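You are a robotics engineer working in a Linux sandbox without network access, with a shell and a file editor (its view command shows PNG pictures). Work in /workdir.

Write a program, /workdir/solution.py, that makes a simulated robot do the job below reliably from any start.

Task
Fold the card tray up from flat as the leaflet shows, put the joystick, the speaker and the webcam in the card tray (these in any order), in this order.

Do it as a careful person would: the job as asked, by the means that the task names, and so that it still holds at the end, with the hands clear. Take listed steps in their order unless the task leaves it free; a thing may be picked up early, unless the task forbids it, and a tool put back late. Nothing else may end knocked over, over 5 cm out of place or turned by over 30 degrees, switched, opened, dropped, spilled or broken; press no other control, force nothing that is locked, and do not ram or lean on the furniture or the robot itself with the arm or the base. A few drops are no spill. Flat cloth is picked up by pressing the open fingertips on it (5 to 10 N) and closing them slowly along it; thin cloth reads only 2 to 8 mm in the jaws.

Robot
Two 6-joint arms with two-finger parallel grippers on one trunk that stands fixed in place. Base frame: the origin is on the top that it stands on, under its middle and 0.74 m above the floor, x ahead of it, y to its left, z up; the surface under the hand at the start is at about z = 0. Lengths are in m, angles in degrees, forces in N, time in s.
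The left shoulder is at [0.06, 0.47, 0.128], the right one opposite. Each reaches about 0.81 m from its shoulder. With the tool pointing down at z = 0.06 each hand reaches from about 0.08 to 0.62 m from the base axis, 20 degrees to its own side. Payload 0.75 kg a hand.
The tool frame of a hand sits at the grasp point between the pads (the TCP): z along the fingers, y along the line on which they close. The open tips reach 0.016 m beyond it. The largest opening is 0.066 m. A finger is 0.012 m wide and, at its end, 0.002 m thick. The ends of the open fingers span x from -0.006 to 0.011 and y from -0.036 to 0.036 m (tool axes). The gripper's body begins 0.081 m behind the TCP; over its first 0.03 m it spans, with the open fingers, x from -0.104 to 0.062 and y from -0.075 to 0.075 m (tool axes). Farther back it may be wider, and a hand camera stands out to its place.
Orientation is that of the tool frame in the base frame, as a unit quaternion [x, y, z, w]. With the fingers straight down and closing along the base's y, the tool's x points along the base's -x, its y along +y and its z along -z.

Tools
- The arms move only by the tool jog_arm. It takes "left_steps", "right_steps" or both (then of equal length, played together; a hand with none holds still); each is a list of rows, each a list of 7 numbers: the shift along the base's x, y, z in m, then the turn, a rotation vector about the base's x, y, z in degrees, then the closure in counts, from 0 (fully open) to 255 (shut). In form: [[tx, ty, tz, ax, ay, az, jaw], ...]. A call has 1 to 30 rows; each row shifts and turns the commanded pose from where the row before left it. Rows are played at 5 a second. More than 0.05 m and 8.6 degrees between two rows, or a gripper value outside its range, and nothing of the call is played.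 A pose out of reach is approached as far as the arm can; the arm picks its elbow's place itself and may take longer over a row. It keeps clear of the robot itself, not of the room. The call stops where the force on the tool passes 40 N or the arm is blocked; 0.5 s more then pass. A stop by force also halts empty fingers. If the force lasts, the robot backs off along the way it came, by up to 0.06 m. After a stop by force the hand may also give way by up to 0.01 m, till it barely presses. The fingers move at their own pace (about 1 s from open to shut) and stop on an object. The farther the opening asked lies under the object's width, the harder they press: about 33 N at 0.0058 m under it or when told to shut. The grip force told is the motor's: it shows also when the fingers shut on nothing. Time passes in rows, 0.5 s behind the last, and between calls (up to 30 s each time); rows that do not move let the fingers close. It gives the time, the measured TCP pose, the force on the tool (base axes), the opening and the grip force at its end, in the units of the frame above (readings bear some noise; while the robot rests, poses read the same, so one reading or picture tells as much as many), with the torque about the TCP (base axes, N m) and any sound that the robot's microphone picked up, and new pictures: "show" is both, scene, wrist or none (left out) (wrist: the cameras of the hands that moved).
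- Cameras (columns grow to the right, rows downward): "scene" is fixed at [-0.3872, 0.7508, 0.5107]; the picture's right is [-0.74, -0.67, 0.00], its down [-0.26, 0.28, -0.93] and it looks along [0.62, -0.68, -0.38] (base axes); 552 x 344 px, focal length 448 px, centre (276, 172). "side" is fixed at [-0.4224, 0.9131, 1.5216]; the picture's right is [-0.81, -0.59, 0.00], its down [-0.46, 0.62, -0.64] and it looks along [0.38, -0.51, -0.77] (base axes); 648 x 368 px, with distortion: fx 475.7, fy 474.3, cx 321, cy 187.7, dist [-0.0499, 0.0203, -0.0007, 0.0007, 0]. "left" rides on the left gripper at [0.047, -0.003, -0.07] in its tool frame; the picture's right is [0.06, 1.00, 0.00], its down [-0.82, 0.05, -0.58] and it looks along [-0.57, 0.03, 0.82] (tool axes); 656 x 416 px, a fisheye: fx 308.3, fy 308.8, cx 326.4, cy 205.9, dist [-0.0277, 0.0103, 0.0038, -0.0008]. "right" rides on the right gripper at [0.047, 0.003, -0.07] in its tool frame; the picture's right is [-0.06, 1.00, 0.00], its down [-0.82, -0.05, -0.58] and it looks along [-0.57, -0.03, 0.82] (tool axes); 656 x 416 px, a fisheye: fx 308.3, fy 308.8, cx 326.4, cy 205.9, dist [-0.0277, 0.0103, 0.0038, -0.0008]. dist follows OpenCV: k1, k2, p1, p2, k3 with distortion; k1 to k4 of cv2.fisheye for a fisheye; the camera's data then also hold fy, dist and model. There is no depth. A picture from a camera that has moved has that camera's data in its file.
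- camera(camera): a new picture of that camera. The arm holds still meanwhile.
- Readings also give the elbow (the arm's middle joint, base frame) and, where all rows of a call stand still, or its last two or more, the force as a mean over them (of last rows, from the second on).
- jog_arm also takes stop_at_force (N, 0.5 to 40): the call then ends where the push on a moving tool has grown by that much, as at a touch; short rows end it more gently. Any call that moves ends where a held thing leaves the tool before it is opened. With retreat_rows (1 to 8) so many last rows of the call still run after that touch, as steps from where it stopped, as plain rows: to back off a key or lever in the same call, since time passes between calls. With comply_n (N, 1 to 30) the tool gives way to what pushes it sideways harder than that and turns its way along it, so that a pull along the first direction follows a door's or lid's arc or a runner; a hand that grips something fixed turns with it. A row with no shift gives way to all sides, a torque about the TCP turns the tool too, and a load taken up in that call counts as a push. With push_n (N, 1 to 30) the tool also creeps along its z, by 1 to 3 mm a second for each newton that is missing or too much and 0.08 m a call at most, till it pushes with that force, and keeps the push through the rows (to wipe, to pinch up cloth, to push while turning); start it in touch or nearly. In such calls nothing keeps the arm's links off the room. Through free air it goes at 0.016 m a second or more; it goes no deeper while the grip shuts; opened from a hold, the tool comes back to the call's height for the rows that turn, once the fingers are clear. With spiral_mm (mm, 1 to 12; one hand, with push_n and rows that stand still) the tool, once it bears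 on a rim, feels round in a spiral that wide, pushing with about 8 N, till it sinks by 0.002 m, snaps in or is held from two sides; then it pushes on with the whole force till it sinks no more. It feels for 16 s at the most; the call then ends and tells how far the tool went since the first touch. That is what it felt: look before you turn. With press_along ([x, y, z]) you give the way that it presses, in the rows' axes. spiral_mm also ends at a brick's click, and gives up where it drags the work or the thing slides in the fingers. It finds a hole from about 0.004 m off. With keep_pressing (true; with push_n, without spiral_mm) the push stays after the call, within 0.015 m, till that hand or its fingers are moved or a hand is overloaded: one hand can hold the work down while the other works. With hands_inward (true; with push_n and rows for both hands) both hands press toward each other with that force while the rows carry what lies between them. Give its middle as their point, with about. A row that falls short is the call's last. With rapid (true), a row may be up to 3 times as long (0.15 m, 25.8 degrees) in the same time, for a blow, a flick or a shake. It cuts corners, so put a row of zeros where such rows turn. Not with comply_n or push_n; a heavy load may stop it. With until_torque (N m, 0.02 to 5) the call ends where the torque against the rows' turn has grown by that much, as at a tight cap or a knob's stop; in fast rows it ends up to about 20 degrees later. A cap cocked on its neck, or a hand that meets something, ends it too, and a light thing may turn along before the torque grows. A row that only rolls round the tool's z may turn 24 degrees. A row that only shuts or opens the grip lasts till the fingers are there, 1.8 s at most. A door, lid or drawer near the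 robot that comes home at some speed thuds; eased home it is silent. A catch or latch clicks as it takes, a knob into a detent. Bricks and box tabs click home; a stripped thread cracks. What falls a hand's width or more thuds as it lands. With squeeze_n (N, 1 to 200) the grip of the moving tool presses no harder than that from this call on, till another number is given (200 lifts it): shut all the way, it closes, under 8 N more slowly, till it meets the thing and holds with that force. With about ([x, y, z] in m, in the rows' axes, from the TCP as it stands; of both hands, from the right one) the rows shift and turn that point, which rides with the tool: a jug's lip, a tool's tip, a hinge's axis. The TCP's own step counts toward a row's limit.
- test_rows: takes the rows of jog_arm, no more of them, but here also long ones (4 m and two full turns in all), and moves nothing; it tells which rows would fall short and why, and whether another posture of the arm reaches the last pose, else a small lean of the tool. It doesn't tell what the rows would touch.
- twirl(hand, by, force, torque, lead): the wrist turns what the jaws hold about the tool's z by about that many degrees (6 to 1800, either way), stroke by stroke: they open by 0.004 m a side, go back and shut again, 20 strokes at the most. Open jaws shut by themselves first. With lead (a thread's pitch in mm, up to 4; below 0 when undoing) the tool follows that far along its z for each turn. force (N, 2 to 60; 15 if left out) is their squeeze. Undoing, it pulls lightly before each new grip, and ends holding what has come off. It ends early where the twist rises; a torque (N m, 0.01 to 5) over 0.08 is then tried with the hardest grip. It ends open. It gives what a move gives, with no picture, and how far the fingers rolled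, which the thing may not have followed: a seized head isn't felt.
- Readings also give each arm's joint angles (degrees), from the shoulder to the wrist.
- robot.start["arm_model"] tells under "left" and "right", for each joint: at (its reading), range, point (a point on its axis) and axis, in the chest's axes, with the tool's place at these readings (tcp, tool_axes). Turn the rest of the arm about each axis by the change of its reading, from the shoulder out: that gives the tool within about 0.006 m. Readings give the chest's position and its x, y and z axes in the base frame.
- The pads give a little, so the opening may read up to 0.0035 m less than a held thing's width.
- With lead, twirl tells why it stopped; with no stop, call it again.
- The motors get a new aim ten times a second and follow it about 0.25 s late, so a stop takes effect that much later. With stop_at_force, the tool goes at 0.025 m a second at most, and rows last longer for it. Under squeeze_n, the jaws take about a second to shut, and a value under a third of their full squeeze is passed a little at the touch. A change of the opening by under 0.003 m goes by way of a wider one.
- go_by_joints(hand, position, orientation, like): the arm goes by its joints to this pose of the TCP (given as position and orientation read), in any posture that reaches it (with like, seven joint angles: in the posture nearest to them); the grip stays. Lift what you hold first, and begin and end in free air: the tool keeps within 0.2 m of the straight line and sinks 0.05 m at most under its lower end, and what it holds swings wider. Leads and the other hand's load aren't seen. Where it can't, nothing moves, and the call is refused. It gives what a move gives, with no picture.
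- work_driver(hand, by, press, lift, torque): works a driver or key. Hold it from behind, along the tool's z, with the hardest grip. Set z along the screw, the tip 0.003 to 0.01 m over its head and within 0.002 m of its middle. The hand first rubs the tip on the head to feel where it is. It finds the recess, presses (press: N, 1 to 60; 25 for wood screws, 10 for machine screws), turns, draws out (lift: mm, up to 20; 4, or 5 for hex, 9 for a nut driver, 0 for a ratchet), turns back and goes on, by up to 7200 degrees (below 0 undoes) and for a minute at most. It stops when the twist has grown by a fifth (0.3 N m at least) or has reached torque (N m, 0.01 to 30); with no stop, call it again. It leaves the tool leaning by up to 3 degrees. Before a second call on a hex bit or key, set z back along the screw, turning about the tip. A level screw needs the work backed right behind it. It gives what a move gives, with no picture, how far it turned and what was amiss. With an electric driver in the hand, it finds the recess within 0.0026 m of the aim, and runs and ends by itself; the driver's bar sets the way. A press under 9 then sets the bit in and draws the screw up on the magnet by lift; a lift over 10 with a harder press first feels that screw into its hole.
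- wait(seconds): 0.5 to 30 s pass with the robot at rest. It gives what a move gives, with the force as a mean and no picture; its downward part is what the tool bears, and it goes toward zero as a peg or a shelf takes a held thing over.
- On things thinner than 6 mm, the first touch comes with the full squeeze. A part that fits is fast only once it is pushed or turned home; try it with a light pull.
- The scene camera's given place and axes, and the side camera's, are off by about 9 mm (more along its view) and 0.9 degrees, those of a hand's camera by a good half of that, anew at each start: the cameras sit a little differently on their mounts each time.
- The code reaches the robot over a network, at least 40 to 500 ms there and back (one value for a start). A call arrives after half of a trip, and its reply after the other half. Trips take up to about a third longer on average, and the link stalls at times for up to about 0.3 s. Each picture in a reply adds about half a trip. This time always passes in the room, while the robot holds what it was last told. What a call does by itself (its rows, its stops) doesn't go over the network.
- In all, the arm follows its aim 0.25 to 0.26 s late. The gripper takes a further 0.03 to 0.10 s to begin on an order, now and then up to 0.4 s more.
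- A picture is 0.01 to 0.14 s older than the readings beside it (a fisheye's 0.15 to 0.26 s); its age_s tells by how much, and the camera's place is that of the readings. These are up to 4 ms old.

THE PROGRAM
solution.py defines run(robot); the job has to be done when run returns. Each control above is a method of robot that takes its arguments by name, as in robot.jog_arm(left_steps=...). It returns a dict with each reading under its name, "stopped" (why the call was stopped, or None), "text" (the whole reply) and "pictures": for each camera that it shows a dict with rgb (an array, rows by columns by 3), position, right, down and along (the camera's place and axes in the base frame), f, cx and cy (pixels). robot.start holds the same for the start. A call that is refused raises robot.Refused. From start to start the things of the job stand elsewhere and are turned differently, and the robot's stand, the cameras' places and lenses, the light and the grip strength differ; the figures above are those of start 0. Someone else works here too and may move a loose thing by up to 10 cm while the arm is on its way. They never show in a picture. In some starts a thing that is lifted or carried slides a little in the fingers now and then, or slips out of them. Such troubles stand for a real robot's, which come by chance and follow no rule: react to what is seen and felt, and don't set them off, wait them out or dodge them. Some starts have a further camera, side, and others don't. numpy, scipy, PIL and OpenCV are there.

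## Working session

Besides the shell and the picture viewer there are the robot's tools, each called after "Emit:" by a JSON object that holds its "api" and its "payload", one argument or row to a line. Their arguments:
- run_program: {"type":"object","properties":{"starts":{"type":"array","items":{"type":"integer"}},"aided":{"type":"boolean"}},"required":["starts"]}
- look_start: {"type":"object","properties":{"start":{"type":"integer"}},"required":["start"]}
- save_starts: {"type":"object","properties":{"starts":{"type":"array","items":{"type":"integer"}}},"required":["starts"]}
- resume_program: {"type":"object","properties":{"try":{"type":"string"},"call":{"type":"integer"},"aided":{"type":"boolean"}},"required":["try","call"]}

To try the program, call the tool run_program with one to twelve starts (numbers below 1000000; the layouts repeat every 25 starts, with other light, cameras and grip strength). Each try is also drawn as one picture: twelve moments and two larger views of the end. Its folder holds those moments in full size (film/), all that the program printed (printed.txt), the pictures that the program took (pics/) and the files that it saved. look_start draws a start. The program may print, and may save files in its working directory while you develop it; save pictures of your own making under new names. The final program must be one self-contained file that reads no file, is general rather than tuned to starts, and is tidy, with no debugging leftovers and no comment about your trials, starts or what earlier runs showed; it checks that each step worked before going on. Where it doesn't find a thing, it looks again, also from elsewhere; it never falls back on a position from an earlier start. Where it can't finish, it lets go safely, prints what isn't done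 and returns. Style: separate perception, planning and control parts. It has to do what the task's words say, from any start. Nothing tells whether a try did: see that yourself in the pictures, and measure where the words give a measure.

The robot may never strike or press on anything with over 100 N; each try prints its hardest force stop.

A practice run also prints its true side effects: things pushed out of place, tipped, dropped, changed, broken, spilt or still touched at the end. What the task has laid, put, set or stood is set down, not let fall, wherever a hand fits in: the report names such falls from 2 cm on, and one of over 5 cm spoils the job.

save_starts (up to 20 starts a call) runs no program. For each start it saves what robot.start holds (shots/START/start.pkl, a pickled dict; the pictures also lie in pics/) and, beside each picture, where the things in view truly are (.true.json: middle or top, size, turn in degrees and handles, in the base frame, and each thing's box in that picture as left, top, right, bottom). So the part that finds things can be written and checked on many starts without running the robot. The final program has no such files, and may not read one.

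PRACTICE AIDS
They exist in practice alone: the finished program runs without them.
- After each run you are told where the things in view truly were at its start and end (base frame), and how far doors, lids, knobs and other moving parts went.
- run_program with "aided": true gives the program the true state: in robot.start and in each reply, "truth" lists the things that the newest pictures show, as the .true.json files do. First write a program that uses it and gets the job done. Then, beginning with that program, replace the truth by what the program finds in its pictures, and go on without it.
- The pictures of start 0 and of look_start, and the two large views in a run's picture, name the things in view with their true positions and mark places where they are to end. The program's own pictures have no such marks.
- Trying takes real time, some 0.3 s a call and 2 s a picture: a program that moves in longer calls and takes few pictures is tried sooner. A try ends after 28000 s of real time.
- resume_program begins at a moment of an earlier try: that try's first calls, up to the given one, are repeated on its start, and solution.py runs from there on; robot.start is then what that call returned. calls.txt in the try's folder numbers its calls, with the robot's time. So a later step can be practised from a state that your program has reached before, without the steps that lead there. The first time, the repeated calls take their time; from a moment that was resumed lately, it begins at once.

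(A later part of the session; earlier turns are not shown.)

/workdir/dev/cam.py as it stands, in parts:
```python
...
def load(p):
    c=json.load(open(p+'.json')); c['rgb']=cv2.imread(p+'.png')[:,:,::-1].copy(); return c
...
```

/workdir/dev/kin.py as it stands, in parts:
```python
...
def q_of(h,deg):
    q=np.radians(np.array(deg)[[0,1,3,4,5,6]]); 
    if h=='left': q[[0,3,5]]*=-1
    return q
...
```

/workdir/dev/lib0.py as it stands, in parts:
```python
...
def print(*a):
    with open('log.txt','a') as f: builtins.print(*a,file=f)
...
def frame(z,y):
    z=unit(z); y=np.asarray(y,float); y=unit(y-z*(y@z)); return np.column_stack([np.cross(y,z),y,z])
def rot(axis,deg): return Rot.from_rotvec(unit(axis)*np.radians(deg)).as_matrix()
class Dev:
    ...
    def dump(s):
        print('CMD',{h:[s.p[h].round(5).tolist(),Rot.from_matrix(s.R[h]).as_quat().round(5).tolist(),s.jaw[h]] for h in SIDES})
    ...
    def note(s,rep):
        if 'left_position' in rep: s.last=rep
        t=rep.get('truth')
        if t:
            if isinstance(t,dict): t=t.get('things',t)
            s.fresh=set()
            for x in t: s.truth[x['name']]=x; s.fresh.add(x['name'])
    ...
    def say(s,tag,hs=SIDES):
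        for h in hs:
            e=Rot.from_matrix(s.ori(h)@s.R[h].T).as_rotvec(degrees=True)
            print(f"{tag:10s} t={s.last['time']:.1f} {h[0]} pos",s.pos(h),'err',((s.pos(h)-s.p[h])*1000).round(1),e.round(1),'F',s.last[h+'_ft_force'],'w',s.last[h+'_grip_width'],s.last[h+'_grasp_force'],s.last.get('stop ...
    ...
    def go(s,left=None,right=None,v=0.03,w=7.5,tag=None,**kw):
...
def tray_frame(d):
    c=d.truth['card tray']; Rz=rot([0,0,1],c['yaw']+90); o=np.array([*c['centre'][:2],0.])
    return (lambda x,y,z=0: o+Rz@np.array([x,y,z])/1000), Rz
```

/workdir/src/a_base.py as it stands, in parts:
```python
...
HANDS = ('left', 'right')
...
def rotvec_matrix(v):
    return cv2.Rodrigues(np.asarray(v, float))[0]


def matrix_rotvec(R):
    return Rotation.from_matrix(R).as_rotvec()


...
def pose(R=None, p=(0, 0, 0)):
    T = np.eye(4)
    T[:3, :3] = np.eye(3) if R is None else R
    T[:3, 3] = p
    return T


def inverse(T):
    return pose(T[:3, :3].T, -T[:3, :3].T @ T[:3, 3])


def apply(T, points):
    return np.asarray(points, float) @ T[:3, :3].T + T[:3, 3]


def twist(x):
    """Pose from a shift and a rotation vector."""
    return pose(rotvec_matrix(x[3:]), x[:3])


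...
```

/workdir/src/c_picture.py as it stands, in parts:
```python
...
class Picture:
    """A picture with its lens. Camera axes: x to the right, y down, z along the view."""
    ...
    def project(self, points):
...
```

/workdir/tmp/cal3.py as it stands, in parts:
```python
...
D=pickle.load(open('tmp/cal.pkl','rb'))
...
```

```bash
cd /workdir
cat > tmp/id4.py <<'E'
import sys,pickle,time
for f in ('src/a_base.py',): exec(open(f).read())
sys.path.insert(0,'dev'); from kin import fk,ik,q_of,Rot,Ry,Rz
np.set_printoptions(precision=2,suppress=True,linewidth=200,floatmode='fixed',sign=' ')
img=np.full((4*250,6*300,3),255,np.uint8); row=0
for run in ('012_start12','012_start5'):
  am,tr,LL=pickle.load(open(f'runs/{run}/id.pkl','rb'))
  for h in HANDS:
    L=[l for l in LL if l['h']==h]; Q=[];J=[];tau=[];S=[]
    for l in L:
        r=l['rep']; q=ik(h,np.array(r[h+'_position']),Rot.from_quat(r[h+'_orientation']).as_matrix(),q_of(h,r[h+'_joint angles'])); Q.append(q); j=fk(h,q,True)[2]; J.append(j); tau.append(j.T@np.r_[r[h+'_ft_force'],r[h+'_ft_torque']])
    Q=np.array(Q);tau=np.array(tau)
    def E(x): return np.array([ik(h,l['p']+x[:3],l['R']@rotvec_matrix(x[3:]),q)-q for l,q in zip(L,Q)])
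    E0=E(np.zeros(6)); D=np.stack([(E(np.eye(6)[k]*1e-3)-E0)/1e-3 for k in range(6)],-1)
    def f(x): return ((E0+D@x[:6])*x[6:12]+tau-x[12:18]).ravel()
    r=least_squares(f,np.r_[np.zeros(6),[100]*3,[10]*3,np.zeros(6)],x_scale='jac'); x=r.x; e=np.degrees(E0+D@x[:6])
    print(run,h,'off',x[:3]*1e3,np.degrees(x[3:6]),'K',x[6:12],'c',x[12:],'res',r.fun.reshape(-1,6).std(0),'tau',tau.std(0))
    dQ=np.diff(Q,axis=0,prepend=Q[:1])
    G=np.array([j.T@np.r_[0,0,-1,np.cross(fk(h,q)[1]@[-0.0,0,-0.11],[0,0,-1])] for j,q in zip(J,Q)])
    for j in range(6):
        k=abs(dQ[:,j])>np.radians(0.4); s=np.sign(dQ[k,j]); A=np.c_[np.ones(k.sum()),s]; c=np.linalg.lstsq(A,e[k,j],rcond=None)[0]
        print('   j',j,'bias,fric',c,'res %.3f'%(e[k,j]-A@c).std(),k.sum())
        xx=G[:,j] if j else Q[:,0]; xx=(xx-xx.min())/(np.ptp(xx)+1e-9)
        for a,b,s in zip(xx,e[:,j],dQ[:,j]): cv2.circle(img,(int(j*300+20+a*260),int(row*250+125-b*60)),3,(0,160,0) if abs(s)<np.radians(.4) else (255,0,0) if s>0 else (0,0,255),-1)
        cv2.rectangle(img,(j*300,row*250),(j*300+299,row*250+249),(0,0,0)); cv2.line(img,(j*300,row*250+125),(j*300+299,row*250+125),(180,180,180))
    row+=1
cv2.imwrite('tmp/a.png',cv2.resize(img,None,fx=.7,fy=.7,interpolation=cv2.INTER_AREA))
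E
python3 tmp/id4.py
```

```text
012_start12 left off [-1.34 -1.75  4.83] [ -0.09  -0.64 130.57] K [  18.45  -16.08  182.32    1.13 -100.91    0.66] c [ 0.00  0.06 -2.56 -0.05 -0.18  1.50] res [ 0.34  0.51  0.86  0.24  0.89  0.07] tau [ 0.36  0.52  2.03  0.24  1.09  0.07]
   j 0 bias,fric [-0.40  0.29] res 0.282 24
   j 1 bias,fric [-0.11  0.31] res 0.347 23
   j 2 bias,fric [-0.91  0.56] res 0.238 27
   j 3 bias,fric [ 0.15  0.03] res 0.421 29
   j 4 bias,fric [ 0.08  0.06] res 0.353 30
   j 5 bias,fric [130.02  -0.04] res 0.447 30
012_start12 right off [ 1.01 -0.22 -4.84] [ -0.22  -0.74 128.87] K [ 28.00  16.77 227.43  -4.45 -46.67   0.16] c [ 0.06  0.33  1.48  0.01  1.44  0.38] res [ 0.42  0.56  0.99  0.23  1.23  0.06] tau [ 0.45  0.59  2.27  0.24  1.27  0.06]
   j 0 bias,fric [-0.05  0.30] res 0.192 24
   j 1 bias,fric [ 0.41  0.46] res 0.569 24
   j 2 bias,fric [ 0.34  0.48] res 0.211 27
   j 3 bias,fric [-0.07  0.50] res 0.777 28
   j 4 bias,fric [-1.72  0.15] res 0.336 31
   j 5 bias,fric [ 129.01    0.66] res 1.033 27
012_start5 left off [-1.12  0.31 10.99] [ 1.31 -0.62  8.75] K [  50.97    9.15  213.27  -17.84 -172.78    5.72] c [ 0.03 -0.06 -1.93 -0.11  0.69  0.84] res [ 0.28  0.51  0.62  0.24  0.85  0.08] tau [ 0.40  0.52  1.85  0.27  1.06  0.09]
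   j 0 bias,fric [-0.11  0.25] res 0.198 26
   j 1 bias,fric [-0.37  0.36] res 0.264 23
   j 2 bias,fric [-0.55  0.46] res 0.143 27
   j 3 bias,fric [ 0.19  0.20] res 0.361 28
   j 4 bias,fric [-0.27  0.05] res 0.210 28
   j 5 bias,fric [ 8.38  0.30] res 0.409 29
012_start5 right off [ 0.93 -0.97  0.97] [ -0.08  -0.50 164.93] K [  42.60   14.74  257.99   -9.89 -101.10    4.39] c [-0.14  0.04 -0.84 -0.02  0.84 12.64] res [ 0.39  0.60  0.65  0.24  1.11  0.07] tau [ 0.45  0.62  2.17  0.25  1.22  0.08]
   j 0 bias,fric [-0.23  0.31] res 0.126 24
   j 1 bias,fric [-0.37  0.45] res 0.479 24
   j 2 bias,fric [-0.20  0.45] res 0.130 28
   j 3 bias,fric [-0.05  0.33] res 0.371 29
   j 4 bias,fric [-0.45  0.15] res 0.232 31
   j 5 bias,fric [ 164.87    0.46] res 0.465 27
```

View /workdir/tmp/a.png

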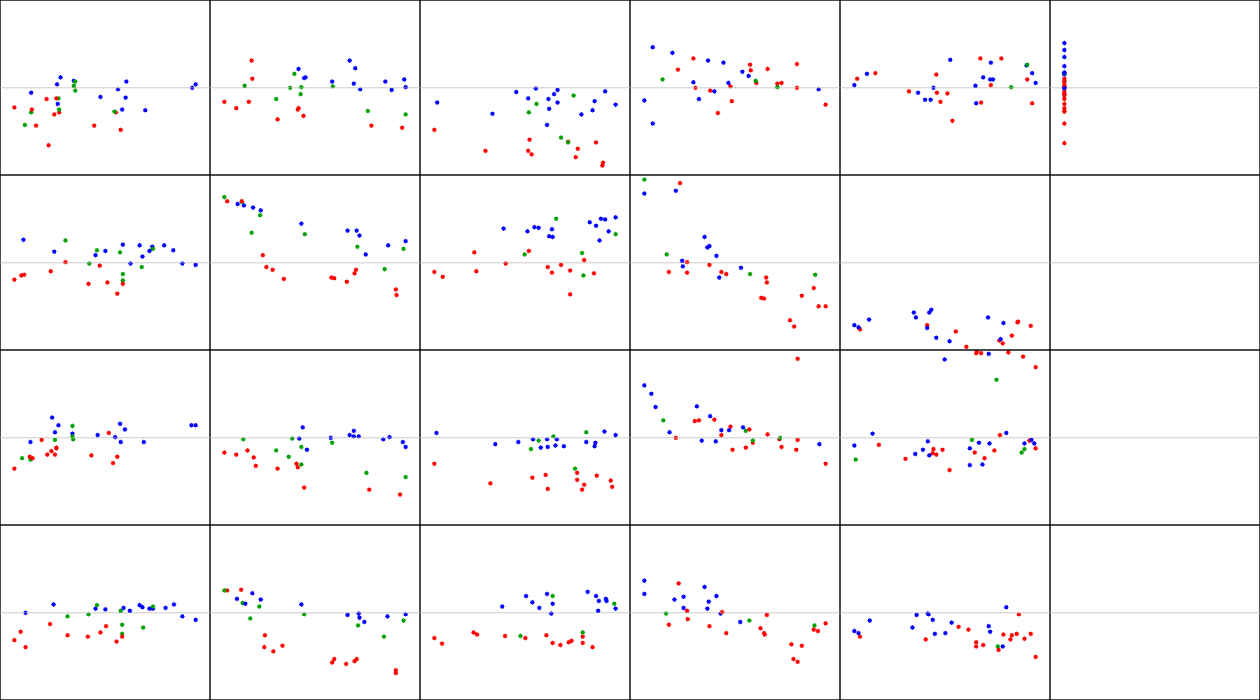

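```bash
cd /workdir; cat > dev/e7.py <<'E'
import pickle,sys
sys.path.insert(0,'/workdir/dev'); from kin import fk,ik,q_of
def run(robot):
    d=Dev(robot); T,Rz=tray_frame(d); rng=np.random.default_rng(1); L=[]
    def rec(h,tag):
        L.append(dict(h=h,tag=tag,p=d.p[h].copy(),R=d.R[h].copy(),rep={k:v for k,v in d.last.items() if k not in('pictures',)}))
    def anchor(h,p,R):
        rep=robot.go_by_joints(hand=h,position=[float(x) for x in p],orientation=Rot.from_matrix(R).as_quat().tolist()); d.note(rep); d.p[h]=np.array(p); d.R[h]=R; d.say('anchor',[h]); rec(h,'anchor'); print(rep['text'][:300])
    for h,sg in (('left',1),('right',-1)):
        R0=frame([0,0,-1],[sg,0,0]); p0=np.array([0.15,sg*0.25,0.2])
        anchor(h,p0,R0); anchor(h,p0,R0)
        for i in range(22):
            y=rng.uniform(0.0,0.25) if sg>0 else rng.uniform(-0.2,0.05)
            R=rot([1,0,0],-sg*rng.uniform(0,35))@rot([0,1,0],rng.uniform(-25,25))@rot([0,0,1],rng.uniform(-50,50))@R0
            p=np.array([rng.uniform(0.12,0.2),y,rng.uniform(0.07,0.12)])
            d.go(**{h:[(p,R),(None,None,None,2)]}); rec(h,'free')
            q=ik(h,p,R,q_of(h,d.last[h+'_joint angles']))+np.radians(rng.choice([-1,1],6)*np.array([1.5,2,2,2,2,2])); p,R=fk(h,q)
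            d.go(**{h:[(p,R,None,4),(None,None,None,2)]}); rec(h,'small')
        for y,tilt in ((0.0,0),(0.12,20)):
            R=rot([1,0,0],-sg*tilt)@R0; p=T(0,y*1000*sg,0)
            d.go(**{h:[(p+[0,0,.06],R,200)]})
            for z in (30,25,20,16,12,9,6,3,6,9,12,16,20,25,30):
                d.go(**{h:[(p+[0,0,z/1000],R,200,2),(None,None,None,2)]},tag='press%d'%z); rec(h,'press')
            d.go(**{h:[(p+[0,0,.1],R,0)]})
        d.go(**{h:([0.15,sg*0.3,0.24],R0)},tag='back'); anchor(h,[0.15,sg*0.3,0.24],R0)
    pickle.dump(L,open('id.pkl','wb'))
E
cat dev/lib0.py dev/e7.py > solution.py
```

```text
(no output)
```

Emit:
{"api": "run_program", "payload": {
  "starts": [12],
  "aided": true
}}

```text
start 12: the program ran to its end; ended at 331 s after 164 calls; force stops 1, the hardest at 40 N; side effects: none; picture: runs/013_start12/film.png
truly, at the start (base frame, m): card tray middle [0.182, 0.06, 0.001], turned -87.0 degrees; joystick middle [0.115, -0.256, 0.02], turned -65.0 degrees; card tray inside top [0.186, 0.06, 0.002], turned -87.0 degrees; speaker middle [0.173, -0.229, 0.014], turned -65.0 degrees; webcam middle [0.234, -0.2, 0.018], turned -65.0 degrees; purple plug middle [0.536, 0.501, 0.007], turned 90.0 degrees; purple plug middle [0.536, 0.559, 0.007], turned 90.0 degrees; purple lead middle [0.648, 0.53, 0.003]; kit parts tray middle [0.169, -0.231, 0.006], turned -65.0 degrees; white plug middle [0.536, 0.733, 0.007], turned 90.0 degrees; folding leaflet middle [0.422, 0.121, 0.133], turned -92.0 degrees; yellow lead middle [0.648, 0.646, 0.003]; wiring chart middle [0.286, 0.82, 0.133], turned 90.0 degrees; card tray left back ear middle [0.263, 0.187, 0.001], turned to 0.0 degrees (shut 90.0, open 0.0); card tray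 left inner wall middle [0.172, 0.23, 0.001], turned to 0.0 degrees (shut 90.0, open 0.0); white plug middle [0.536, 0.791, 0.007], turned 90.0 degrees
truly, at the end (base frame, m): card tray middle [0.18, 0.053, 0.001], turned -87.0 degrees; joystick middle [0.115, -0.257, 0.02], turned -65.0 degrees; card tray inside top [0.184, 0.053, 0.002], turned -87.0 degrees; speaker middle [0.173, -0.231, 0.014], turned -65.0 degrees; webcam middle [0.235, -0.202, 0.018], turned -65.0 degrees; kit parts tray middle [0.17, -0.233, 0.006], turned -65.0 degrees; card tray left inner wall middle [0.171, 0.223, 0.002], turned to -0.0 degrees (shut 90.0, open 0.0); card tray left wall top middle [0.172, 0.198, 0.001], turned to 1.2 degrees (shut 90.0, open 0.0); card tray left outer wall middle [0.174, 0.172, 0.001], turned to -0.0 degrees (shut 90.0, open 0.0); card tray left front ear middle [0.086, 0.17, 0.001], turned to 0.2 degrees (shut 90.0, open 0.0); card tray left back ear middle [0.262, 0.18, 0.001], turned to 0.2 degrees (shut 90.0, open 0.0); card tray right inner wall middle [0.189, -0.118, 0.001], turned to 0.0 degrees (shut 90.0, open 0.0); card tray right wall top middle [0.188, -0.092, 0.001], turned to 0.0 degrees (shut 90.0, open 0.0); card tray right front ear middle [0.099, -0.074, 0.001], turned to 0.0 degrees (shut 90.0, open 0.0); card tray right outer wall middle [0.187, -0.066, 0.001], turned to -0.0 degrees (shut 90.0, open 0.0); card tray front wall middle [0.091, 0.048, 0.001], turned to 0.0 degrees (shut 90.0, open 0.0)
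truly, parts that move: card tray left back ear turns from 90 (shut) to 0 (open) degrees: 0 at the start, 0 to 0.2 on the way, 0.2 at the end; card tray left inner wall turns from 90 (shut) to 0 (open) degrees: 0 at the start, 0 to 0 on the way, -0 at the end; card tray left wall top turns from 90 (shut) to 0 (open) degrees: 0 at the start, 0 to 1.3 on the way, 1.2 at the end; card tray left outer wall turns from 90 (shut) to 0 (open) degrees: 0 at the start, -0.1 to 0.1 on the way, -0 at the end; card tray left front ear turns from 90 (shut) to 0 (open) degrees: 0 at the start, 0 to 0.2 on the way, 0.2 at the end; card tray front wall turns from 90 (shut) to 0 (open) degrees: 0 at the start, 0 to 0 on the way, 0 at the end; card tray back wall turns from 90 (shut) to 0 (open) degrees: 0 at the start, 0 to 0 on the way, 0 at the end; card tray right outer wall turns from 90 (shut) to 0 (open) degrees: 0 at the start, -0.4 to 0 on the way, -0 at the end
```

```bash
cd /workdir; cut -c1-170 runs/013_start12/log.txt | head -48; grep -E "anchor|back" runs/013_start12/log.txt | cut -c1-150
```

```text
anchor     t=2.3 l pos [0.1517 0.2508 0.1968] err [ 1.7  0.8 -3.2] [0.9 0.4 0.6] F [3.4, -4.5, 3.0] w 0.0659 0.1 
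time: 2.3
left_position: [0.1517, 0.2508, 0.1968]
left_orientation: [0.703, 0.711, 0.003, -0.008]
left_ft_force: [3.4, -4.5, 3.0]
left_ft_torque: [0.09, -0.05, 0.08]
left_grip_width: 0.0659
left_grasp_force: 0.1
left_joint angles: [67.3, -22.0, 0.0, 118.1, 0.0, 84.9, -22.1]
left_elbow: [0.0377, 0.52
anchor     t=3.3 l pos [0.1517 0.2506 0.1966] err [ 1.7  0.6 -3.4] [0.7 0.4 0.6] F [2.4, -3.9, 2.9] w 0.0659 0.0 
time: 3.3
left_position: [0.1517, 0.2506, 0.1966]
left_orientation: [0.703, 0.711, 0.002, -0.007]
left_ft_force: [2.4, -3.9, 2.9]
left_ft_torque: [0.15, -0.05, 0.07]
left_grip_width: 0.0659
left_grasp_force: 0.0
left_joint angles: [67.3, -22.1, 0.0, 118.2, 0.0, 84.8, -22.1]
left_elbow: [0.0377, 0.52
press30    t=112.8 l pos [0.1821 0.0616 0.028 ] err [ 0.1  1.6 -2. ] [0.9 0.1 0.2] F [0.7, -2.5, 3.2] w 0.0143 0.0 
press25    t=114.5 l pos [0.1823 0.061  0.0236] err [ 0.3  1.  -1.4] [0.9 0.1 0.2] F [-0.6, -1.2, 2.6] w 0.0143 0.1 
press20    t=116.0 l pos [0.182  0.0613 0.0197] err [ 0.   1.3 -0.3] [0.7 0.1 0.2] F [0.8, -2.9, 9.6] w 0.014 0.2 
press16    t=117.7 l pos [0.182  0.0612 0.0197] err [0.  1.2 3.7] [0.7 0.1 0.2] F [0.8, 1.0, 14.0] w 0.0139 0.0 
press12    t=119.2 l pos [0.1822 0.0609 0.0197] err [0.2 0.9 7.7] [0.6 0.1 0.2] F [-1.9, 5.0, 19.8] w 0.0139 0.0 
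press9     t=120.8 l pos [0.1824 0.0606 0.0197] err [ 0.4  0.6 10.7] [0.5 0.  0.2] F [-2.4, 9.1, 22.9] w 0.0138 0.1 
press6     t=122.4 l pos [0.1826 0.0598 0.0196] err [ 0.6 -0.2 13.6] [0.3 0.  0.2] F [-1.4, 7.5, 28.1] w 0.0132 0.0 
press3     t=124.0 l pos [0.1828 0.0594 0.0196] err [ 0.8 -0.6 16.6] [ 0.  -0.2  0.1] F [-2.3, 6.5, 31.9] w 0.0131 0.1 
press6     t=125.6 l pos [0.1828 0.0593 0.0196] err [ 0.8 -0.7 13.6] [ 0.  -0.2  0.1] F [-2.5, 7.4, 26.7] w 0.0132 0.0 
press9     t=127.3 l pos [0.1829 0.059  0.0197] err [ 0.9 -1.  10.7] [ 0.  -0.2  0.1] F [-3.2, 12.7, 21.0] w 0.0139 0.2 
press12    t=128.9 l pos [0.1829 0.0589 0.0197] err [ 0.9 -1.1  7.7] [ 0.  -0.2  0.1] F [-2.8, 8.8, 16.5] w 0.0139 0.0 
press16    t=130.4 l pos [0.1829 0.0589 0.0197] err [ 0.9 -1.1  3.7] [ 0.  -0.2  0.1] F [-1.8, 5.1, 11.7] w 0.014 0.1 
press20    t=132.0 l pos [0.1823 0.0599 0.0199] err [ 0.3 -0.1 -0.1] [0.4 0.1 0.1] F [-2.4, 4.4, 4.2] w 0.0144 0.5 
press25    t=133.7 l pos [0.1819 0.0623 0.0198] err [-0.1  2.3 -5.2] [1.1 0.3 0.1] F [-0.9, 3.0, 0.9] w 0.0143 0.1 
press30    t=135.3 l pos [0.1811 0.0648 0.02  ] err [ -0.9   4.8 -10. ] [1.9 0.5 0.2] F [-1.4, 0.8, -1.5] w 0.0143 0.2 
press30    t=140.2 l pos [0.174  0.18   0.0312] err [-1.7  0.2  1.2] [ 0.5  0.1 -0.2] F [-1.7, -1.3, 2.7] w 0.0142 0.0 
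press25    t=141.8 l pos [0.1741 0.1798 0.0245] err [-1.6 -0.  -0.5] [ 0.5  0.2 -0. ] F [0.0, -1.5, 3.5] w 0.0142 0.1 
press20    t=143.3 l pos [0.1748 0.1797 0.0204] err [-0.9 -0.1  0.4] [ 0.5  0.1 -0. ] F [0.5, -2.4, 4.3] w 0.0142 0.1 
press16    t=145.0 l pos [0.1751 0.1782 0.0192] err [-0.6 -1.6  3.2] [-0.   0.1 -0.3] F [-2.3, 3.0, 12.0] w 0.0142 0.0 
press12    t=146.6 l pos [0.1763 0.1764 0.0193] err [ 0.6 -3.4  7.3] [-0.4 -0.1  0. ] F [-3.4, 6.7, 22.7] w 0.0142 0.1 
press9     t=148.2 l pos [0.1763 0.1756 0.0191] err [ 0.6 -4.2 10.1] [-0.8 -0.1 -0.1] F [-3.1, 8.7, 27.6] w 0.0142 0.1 
press6     t=149.8 l pos [0.1766 0.1744 0.0191] err [ 0.9 -5.4 13.1] [-1.3 -0.3 -0.1] F [-4.8, 13.5, 36.1] w 0.0142 0.1 
press3     t=151.1 l pos [0.177  0.1734 0.0193] err [0. 0. 0.] [0. 0. 0.] F [-0.2, -1.4, 1.8] w 0.0142 0.1 stopped in row 3 (left hand): the force on the tool passed its 
press6     t=152.7 l pos [0.1771 0.1733 0.0191] err [ 1.4 -6.5 13.1] [-1.8 -0.7  0. ] F [-3.0, 9.7, 28.6] w 0.0142 0.0 
press9     t=154.3 l pos [0.1771 0.1733 0.0192] err [ 1.4 -6.5 10.2] [-1.8 -0.7  0. ] F [-2.7, 3.4, 14.3] w 0.0142 0.0 
press12    t=155.9 l pos [0.1773 0.1737 0.0193] err [ 1.6 -6.1  7.3] [-1.6 -0.5  0.2] F [0.5, -2.2, 5.8] w 0.0142 0.4 
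press16    t=157.5 l pos [0.1768 0.1758 0.0192] err [ 1.1 -4.   3.2] [-0.9 -0.4 -0.2] F [0.4, -1.9, 2.6] w 0.0142 0.5 
press20    t=159.1 l pos [0.1758 0.1792 0.0196] err [ 0.1 -0.6 -0.4] [ 0.1  0.1 -0.3] F [0.4, -2.8, -3.2] w 0.0142 0.0 
anchor     t=2.3 l pos [0.1517 0.2508 0.1968] err [ 1.7  0.8 -3.2] [0.9 0.4 0.6] F [3.4, -4.5, 3.0] w 0.0659 0.1 
anchor     t=3.3 l pos [0.1517 0.2506 0.1966] err [ 1.7  0.6 -3.4] [0.7 0.4 0.6] F [2.4, -3.9, 2.9] w 0.0659 0.0 
back       t=166.0 l pos [0.1496 0.2978 0.2375] err [-0.4 -2.2 -2.5] [0.6 0.6 0. ] F [-0.1, 1.7, -3.8] w 0.0656 0.1 
anchor     t=167.0 l pos [0.1504 0.2992 0.2382] err [ 0.4 -0.8 -1.8] [0.6 0.2 0. ] F [3.1, -3.8, 4.4] w 0.0656 0.0 
anchor     t=169.1 r pos [ 0.1516 -0.2499  0.1961] err [ 1.6  0.1 -3.9] [-0.7  0.4 -0.6] F [2.5, 5.7, 2.5] w 0.066 0.0 
anchor     t=170.1 r pos [ 0.1515 -0.2501  0.1959] err [ 1.5 -0.1 -4.1] [-0.7  0.4 -0.5] F [2.5, 5.5, 2.6] w 0.066 0.1 
back       t=329.8 r pos [ 0.16   -0.2891  0.2508] err [10.  10.9 10.8] [ 1.5 -1.9 -2.5] F [-1.9, -0.5, -3.9] w 0.066 0.0 
anchor     t=330.8 r pos [ 0.1509 -0.2997  0.238 ] err [ 0.9  0.3 -2. ] [-0.6  0.2 -0.4] F [2.2, 4.5, 3.3] w 0.066 0.0 
```

```bash
cd /workdir; cat > tmp/id5.py <<'E'
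import sys,pickle,time
for f in ('src/a_base.py',): exec(open(f).read())
sys.path.insert(0,'dev'); from kin import fk,ik,q_of,Rot,Ry,Rz
np.set_printoptions(precision=2,suppress=True,linewidth=200,floatmode='fixed',sign=' ')
LL=pickle.load(open(f'runs/013_start12/id.pkl','rb'))
img=np.full((4*200,6*220,3),255,np.uint8); row=0
for h in HANDS:
    L=[l for l in LL if l['h']==h]; Q=[];E=[];tau=[];G=[]
    for i,l in enumerate(L):
        r=l['rep']; R=Rot.from_quat(r[h+'_orientation']).as_matrix(); q=ik(h,np.array(r[h+'_position']),R,q_of(h,r[h+'_joint angles'])); Q.append(q); j=fk(h,q,True)[2]; tau.append(j.T@np.r_[r[h+'_ft_force'],r[h+'_ft_torque']])
        E.append(np.degrees(ik(h,l['p'],l['R'],q)-q)); G.append(j.T@np.r_[0,0,-1,np.cross(R@[-0.0,0,-0.11],[0,0,-1])])
        t=[x for x in r['text'].split('\n') if not x.startswith(('left_','right_','time','chest','truth'))]
        if t and i%1==0 and (r['stopped'] or 'short' in r['text'] or 'reach' in r['text']): print(h,i,t)
    Q,E,tau,G=map(np.array,(Q,E,tau,G)); dQ=np.diff(Q,axis=0,prepend=Q[:1]); tags=np.array([l['tag'] for l in L])
    if h=='left':
        for i in np.where(tags=='press')[0][:15]: print(E[i],tau[i])
    for j in range(6):
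        k=(tags=='small')|(tags=='free')
        xx=G[k,j] if j in(1,2,3,4) else np.arange(k.sum())*1.; lo,hi=xx.min(),xx.max(); xx=(xx-lo)/(hi-lo+1e-9)
        for a,b,s,t in zip(xx,E[k,j],dQ[k,j],tau[k,j]):
            c=(0,160,0) if abs(s)<np.radians(.4) else (255,0,0) if s>0 else (0,0,255)
            cv2.circle(img,(int(j*220+10+a*200),int(row*200+100-b*55)),3,c,-1); cv2.circle(img,(int(j*220+110+b*55),int(row*200+300-t*[50,20,20,200,100,400][j])),3,c,-1)
        for rr in(row,row+1): cv2.rectangle(img,(j*220,rr*200),(j*220+219,rr*200+199),(0,0,0)); cv2.line(img,(j*220,rr*200+100),(j*220+219,rr*200+100),(180,180,180))
        cv2.putText(img,'%.2f..%.2f'%(lo,hi),(j*220+5,row*200+15),0,.45,(0,0,0))
    row+=2
cv2.imwrite('tmp/a.png',img)
print(LL[10]['rep']['text'][-400:])
E
python3 tmp/id5.py
```

```text
left 68 ["left joints allow a turn about the tool's z of: [120.0, -220.0]", 'stops so far: 1, the hardest at 40 N', 'stopped in row 3 (left hand): the force on the tool passed its limit at 40 N (the readings are from after the stop); the commanded pose is now the measured one']
[ 0.01 -0.45  0.29 -0.20 -0.72  0.27] [ 0.00 -1.54 -1.65  0.03 -0.42 -0.02]
[ 0.01 -0.49  0.50 -0.20 -0.89  0.27] [-0.39 -1.11 -0.90 -0.10 -0.08 -0.00]
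[ 0.01 -0.23  0.32 -0.15 -0.81  0.25] [-0.02 -4.24 -3.32  0.07 -0.40 -0.01]
[ 0.01  0.15  0.57 -0.15 -1.45  0.26] [ 0.53 -5.61 -2.97  0.21  0.47 -0.08]
[-0.02  0.60  0.74 -0.10 -1.90  0.19] [-0.07 -7.47 -2.67  0.04  1.51 -0.10]
[-0.01  0.91  0.89 -0.16 -2.26  0.24] [ 0.15 -8.28 -1.92  0.21  2.40 -0.02]
[-0.03  1.17  1.11 -0.11 -2.59  0.19] [  0.46 -10.65  -3.83   0.27   2.11  -0.11]
[-0.01  1.62  1.04 -0.18 -2.61  0.17] [ -0.01 -12.25  -4.95   0.09   2.05  -0.14]
[-0.00  1.28  0.92 -0.18 -2.15  0.18] [ -0.04 -10.13  -3.51   0.16   2.03  -0.08]
[-0.00  0.93  0.86 -0.18 -1.74  0.17] [ 0.31 -7.57 -0.61  0.24  2.64 -0.06]
[-0.00  0.60  0.73 -0.18 -1.28  0.18] [-0.06 -6.08 -0.88  0.12  1.84 -0.01]
[-0.00  0.19  0.52 -0.18 -0.66  0.18] [-0.06 -4.47 -1.07  0.06  1.04 -0.05]
[-0.02 -0.27  0.43 -0.04 -0.57  0.09] [-0.40 -1.37  0.59 -0.14  0.88 -0.05]
[-0.07 -0.82  0.20 -0.02 -0.56  0.02] [ 0.08 -0.15  0.79 -0.03  0.52 -0.08]
[-0.03 -1.33 -0.04 -0.10 -0.63  0.19] [-0.42  0.66  0.69 -0.20  0.12 -0.05]
right 17 ["right hand out of reach, approached as far as the arm can: row 2 (row 2: the arm would meet the robot's body; short by 0.006 m and 1.0 degrees)", "right joints allow a turn about the tool's z of: [0.0, -20.0]", 'stops so far: 1, the hardest at 40 N']
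.7, 0.1, 1.7]
right_mean force: [0.74, -0.06, 0.5]
right_ft_torque: [-0.06, 0.03, -0.03]
right_grip_width: 0.066
right_grasp_force: 0.1
right_joint angles: [12.2, -7.8, 0.0, 91.0, 0.0, 98.0, 12.2]
right_elbow: [0.0797, -0.4681, 0.4302]
left joints allow a turn about the tool's z of: [110.0, -230.0]
chest position: [0.0001, 0.0, 0.128]
chest axes: [[1.0, 0.0, 0.0], [0.0, 1.0, 0.0], [0.0, 0.0, 1.0]]
```

View /workdir/tmp/a.png

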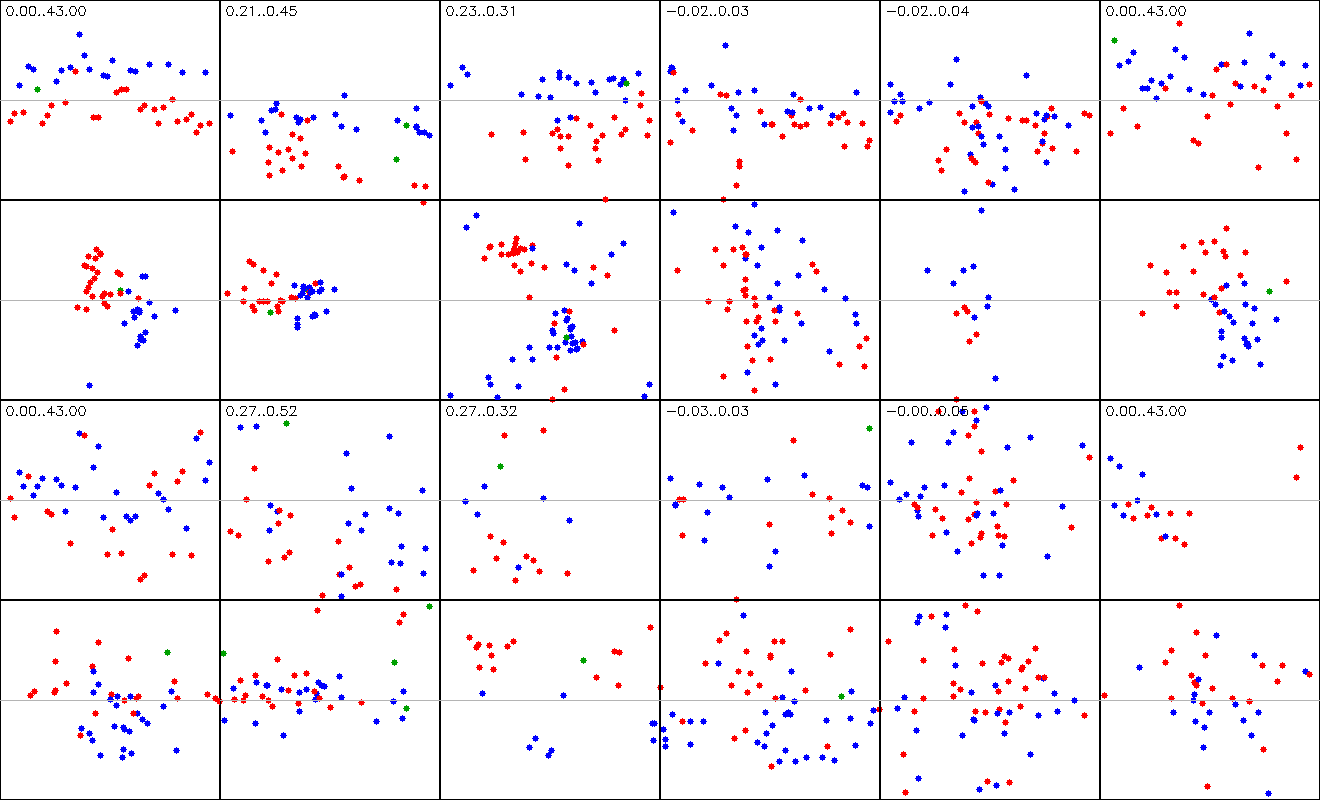

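```bash
cd /workdir; cat > tmp/id6.py <<'E'
import sys,pickle,time
for f in ('src/a_base.py',): exec(open(f).read())
sys.path.insert(0,'dev'); from kin import fk,ik,q_of,Rot,Ry,Rz
np.set_printoptions(precision=1,suppress=True,linewidth=200,floatmode='fixed',sign=' ')
LL=pickle.load(open(f'runs/013_start12/id.pkl','rb'))
h='left'; L=[l for l in LL if l['h']==h][:46]; qp=np.zeros(6)
for i,l in enumerate(L):
    r=l['rep']; R=Rot.from_quat(r[h+'_orientation']).as_matrix(); q=ik(h,np.array(r[h+'_position']),R,q_of(h,r[h+'_joint angles']))
    e=np.degrees(ik(h,l['p'],l['R'],q)-q)
    print(i,l['tag'][0],''.join('+' if x>0 else '-' for x in q-qp),np.degrees(q).round().astype(int),e,(l['p']-r[h+'_position'])*1e3,np.degrees(matrix_rotvec(l['R']@R.T))); qp=q
E
python3 tmp/id6.py; python3 -c "
import pickle;s=pickle.load(open('shots/12/start.pkl','rb'));print(s['arm_model']['left'])"
```

```text
0 a --+-++ [-67 -22 118   0  85  22] [-0.5 -0.7 -0.1  0.0 -0.2  0.2] [-1.7 -0.8  3.2] [-0.9 -0.4 -0.6]
1 a +-+--+ [-67 -22 118   0  85  22] [-0.5 -0.6 -0.1  0.1 -0.0  0.1] [-1.7 -0.6  3.4] [-0.7 -0.4 -0.6]
2 f -+++-- [-84 -11 138  40  23 -78] [-0.4 -0.3  0.3  0.5 -0.5 -0.6] [-2.8 -0.4  1.0] [-0.5  0.0 -0.5]
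3 s -+--++ [-86  -9 138  39  24 -77] [-0.2 -0.4 -1.2 -0.8  0.4  1.1] [-1.0 -6.2  8.4] [-1.0 -0.2 -0.4]
4 f ++--++ [-71  15 104 -16  39  47] [ 0.3 -0.5 -0.6 -0.3 -0.4  0.6] [ 3.6 -4.4  8.4] [-1.5 -0.6 -0.1]
5 s --+--- [-72  14 106 -18  37  45] [-0.2 -1.5 -0.0 -0.4 -0.1 -0.2] [-2.0 -2.4 13.3] [-1.7 -0.1  0.2]
6 f ++-+++ [-70  14  96 -16  68  48] [ 0.6 -0.5 -0.9 -0.1  0.3  0.7] [ 5.2 -2.5  8.0] [-1.2 -0.3 -0.1]
7 s ++-+-+ [-69  16  93 -14  67  50] [ 0.5 -0.5 -0.6 -0.2 -0.3  0.9] [ 5.3 -3.1  7.4] [-1.5 -0.5 -0.2]
8 f -++-+- [-69  16  98 -25  72  30] [ 0.2 -1.1  0.1 -0.4  0.1 -0.5] [ 0.2 -0.4  7.9] [-0.8  0.1  0.8]
9 s -+-+++ [-70  17  97 -23  74  32] [-0.4 -0.4 -1.1  0.1  0.3  0.2] [-1.1 -5.0  7.3] [-1.2 -0.5 -0.8]
10 f ---+-+ [-75  15  97  -4  52  60] [-0.3 -1.6  0.1  0.2 -0.4  0.2] [-1.5 -1.6 12.6] [-1.7 -0.7 -0.5]
11 s -++--+ [-77  16  98  -5  50  61] [-0.1 -0.6  0.4 -0.2 -0.4  0.4] [-1.4  0.0  3.1] [-0.6 -0.1 -0.3]
12 f +-+-++ [-59   2 117 -24  56  81] [ 0.3 -1.4 -0.4 -0.3  0.7  0.0] [ 1.1 -0.4 10.9] [-1.2 -0.2  0.2]
13 s +++-++ [-58   3 119 -26  58  82] [ 0.5 -0.3  0.1 -0.4 -0.0  0.3] [ 2.2  0.5  1.6] [-0.5  0.1  0.5]
14 f -+-++- [-65  23  87 -17  77  -6] [-0.0 -0.6 -0.6 -0.3 -0.0  0.2] [ 0.4 -3.9  8.0] [-1.3 -0.3 -0.1]
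15 s +-+-++ [-64  23  88 -20  79  -4] [ 0.6 -1.9  0.4 -0.2 -0.2  0.4] [  3.5   1.0  12.2] [-1.8 -0.6  0.3]
16 f --++-+ [-70 -20 140   1  30  45] [ 0.5 -1.4  0.5 -0.3 -0.3  0.9] [ 1.7  2.1  5.0] [-1.0 -0.6 -0.1]
17 s +++--- [-69 -19 143   0  28  42] [ 1.2 -0.6  0.4 -1.1 -0.2  1.4] [ 3.8  2.6  1.4] [-0.5  0.1  0.6]
18 f ++--++ [-57 -18 133 -14  57  88] [ 0.8 -0.4 -0.5 -0.5  0.0  0.8] [ 3.8 -1.4  4.6] [-1.0 -0.3  0.2]
19 s ++-+-+ [-56 -17 132 -12  55  90] [ 0.5 -0.2 -0.7  0.1 -0.3  0.2] [ 5.6 -2.7  5.1] [-0.9 -0.8  0.4]
20 f -+-+-- [-87   0 120  22  36 -49] [-0.3 -0.5 -0.5  0.6 -0.3 -0.7] [-1.3 -4.7  8.0] [-1.5 -0.2 -0.1]
21 s ----+- [-88  -1 118  20  38 -51] [-0.3 -1.5 -0.6  0.5 -0.3 -0.8] [-1.4 -4.8 15.5] [-2.6 -0.1  0.1]
22 f +-+-++ [-78  -7 126   4  55  59] [ 0.4 -0.7  0.1  0.1 -0.5  0.1] [ 2.9 -1.2  3.7] [-1.1 -0.3  0.3]
23 s +--++- [-76  -8 125   6  57  58] [ 0.4 -1.2 -0.3  0.3 -0.5 -0.3] [ 3.8 -3.0  8.6] [-1.9 -0.7  0.6]
24 f +-+--- [-66 -17 135  -9  41  -6] [ 0.7 -1.0  0.3 -0.4 -0.6  0.1] [ 3.3  0.3  4.4] [-1.3 -0.3  0.9]
25 s --+++- [-67 -18 137  -7  43  -9] [ 0.1 -1.1  0.4 -0.4 -0.2  0.6] [-0.6  0.7  3.9] [-1.0 -0.2 -0.2]
26 f --++++ [-79 -25 140  13  56  46] [ 0.2 -0.9  0.1 -0.4 -0.1  0.7] [-0.5  0.3  2.9] [-0.8  0.1 -0.3]
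27 s -++--- [-80 -24 142  11  54  44] [ 0.2 -0.3  0.4 -0.6 -0.6  0.6] [-1.1  0.2 -1.0] [-0.4  0.4 -0.3]
28 f ++---- [-68  -2 121 -10  41  20] [ 0.5 -0.5 -0.3 -0.4 -0.8 -0.1] [ 4.6 -3.4  6.2] [-1.6 -0.3  1.0]
29 s +---+- [-66  -3 119 -12  43  18] [ 0.5 -1.4 -0.1 -0.7 -1.1  0.3] [ 4.2 -3.2 11.8] [-2.6 -0.7  0.7]
30 f -+-+++ [-83  16  96  11  62  19] [-0.2 -0.2 -1.1  0.2 -0.1  0.3] [-0.2 -6.6  7.2] [-1.3 -0.3 -0.5]
31 s -+++-+ [-85  19  96  13  60  21] [-0.1 -0.6  0.3 -0.0 -0.4  0.7] [-1.0 -0.5  3.2] [-0.6 -0.1 -0.9]
32 f +-+--+ [-52  -4 132 -35  56  44] [ 0.6 -0.9  0.6 -0.8 -0.4  1.2] [ 1.5  0.7  2.9] [-1.3 -0.4  0.3]
33 s --+--- [-53  -5 134 -37  54  43] [-0.2 -1.3  0.5 -0.7 -0.3  0.2] [-1.9 -1.1  5.1] [-1.2 -0.3  0.2]
34 f --++-- [-75  -7 135   7  25 -20] [-0.4 -0.4 -0.3  1.0 -0.9 -1.2] [-0.1 -5.6  5.8] [-1.6 -0.6 -0.1]
35 s -+--+- [-77  -5 133   6  27 -23] [-0.1 -0.3 -0.7  0.1 -0.5  0.2] [ 0.5 -6.1  6.5] [-1.4 -0.4 -0.4]
36 f +---++ [-62  -7 129 -14  61  67] [ 0.6 -0.3 -0.6  0.0 -0.2  0.4] [ 5.2 -3.1  3.9] [-1.0 -0.5  0.3]
37 s -++-++ [-63  -5 131 -16  63  68] [ 0.0 -0.1  0.3 -0.4 -0.0  0.8] [-1.7  0.6 -0.5] [-0.2  0.4 -0.5]
38 f --++-- [-67 -14 131 -15  43  51] [-0.4 -0.6  0.3 -0.2 -0.9 -0.1] [-1.5 -2.1  3.0] [-1.2 -0.3  0.0]
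39 s +--+++ [-67 -16 130 -13  44  52] [ 0.5 -1.1 -0.4 -0.2 -0.3  0.7] [ 3.5 -1.8  8.8] [-1.6 -0.8  0.0]
40 f -+-+-- [-75   1 124   0  33  26] [-0.3  0.1 -0.7  0.1 -0.9 -0.6] [-0.3 -7.3  4.3] [-1.5 -0.3  0.1]
41 s --+++- [-77   1 125   3  35  23] [-0.3 -1.2  0.5 -0.2 -0.8  0.1] [-2.0 -1.1  6.1] [-1.4 -0.2 -0.3]
42 f --+++- [-87 -14 137  20  44 -52] [-0.6 -0.9  0.4  0.6 -0.7 -1.1] [-2.2 -1.2  3.0] [-1.3 -0.2 -0.1]
43 s -+---+ [-88 -13 137  19  41 -51] [-0.5 -0.2 -0.9 -0.3 -0.3  0.3] [-3.1 -7.0  5.8] [-1.3  0.2 -0.7]
44 f ++---+ [-58  -5 134 -36  36  74] [ 0.5 -0.4 -0.6 -0.4 -0.0  0.6] [ 4.7 -3.2  5.6] [-1.1 -0.5  0.2]
45 s ----+- [-58  -6 132 -37  39  72] [-0.4 -1.0 -0.5 -0.8 -0.7  0.3] [ 0.6 -6.5  9.9] [-2.0 -0.8  0.2]
{'at': [-0.33, -3.43, 0.0, 87.33, 0.07, 97.31, -0.3], 'range': [[-175.0, 175.0], [-104.0, 70.0], [0.0, 0.0], [2.0, 178.0], [-175.0, 175.0], [-105.0, 126.0], [-175.0, 175.0]], 'point': [[0.06, 0.47, -0.048], [0.06, 0.47, 0.0], [0.06, 0.47, 0.0], [0.1015, 0.4702, 0.3031], [0.3004, 0.4714, 0.3243], [0.3998, 0.472, 0.3349], [0.3976, 0.4718, 0.2302]], 'axis': [[0.0, 0.0, -1.0], [-0.0058, 1.0, 0.0], [0.0, 0.0, 0.0], [-0.0058, 1.0, 0.0], [-0.9943, -0.0057, -0.1063], [-0.0056, 1.0, -0.0013], [0.0211, 0.0014, 0.9998]], 'slides': [False, False, False, False, False, False, False], 'tcp': [0.3957, 0.4717, 0.1352], 'tool_axes': [[-0.9998, -0.0011, 0.0203], [-0.0012, 1.0, -0.0014], [-0.0203, -0.0014, -0.9998]]}
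```

```bash
cd /workdir
cat > tmp/fing.py <<'E'
import sys,pickle,time
for f in ('src/a_base.py','src/b_card.py','src/c_picture.py'): exec(open(f).read())
ims=[]
for run,h,k,M0,m in (('012_start12','right',0,0,[-3.8,4.0,-1.2,-.54,.25,.15]),('012_start5','right',6,0,[1.85,1.8,-7.7,0.08,.44,-.37])):
    am,tr,L=pickle.load(open(f'runs/{run}/id.pkl','rb')); l=[x for x in L if x['h']==h][k]; r=l['rep']; pic=Picture(l['pic'])
    Tm=pose(Rotation.from_quat(r[h+'_orientation']).as_matrix(),r[h+'_position']); M=inverse(Tm)@pic.told_pose@twist(np.r_[np.array(m[:3])*1e-3,np.radians(m[3:])])
    x0,y0,s=110,110,3
    im=cv2.resize((255*(l['pic']['rgb'][y0:y0+170,x0:x0+440,::-1]/255.)**0.6).astype(np.uint8),None,fx=s,fy=s,interpolation=cv2.INTER_CUBIC); w=r[h+'_grip_width']
    for sg in(-1,1):
        for x in(-0.006,0.006):
            for y,z in((0,.016),(.002,.016),(0,0),(0,-.016)):
                p=(pic.project(apply(inverse(M),[x,sg*(w/2+y),z]))-[x0,y0]+.5)*s; cv2.circle(im,(int(p[0]),int(p[1])),2,(0,0,255) if x>0 else (255,0,0),-1)
    ims.append(im)
cv2.imwrite('tmp/a.png',np.vstack(ims))
E
python3 tmp/fing.py
```

```text
(no output)
```

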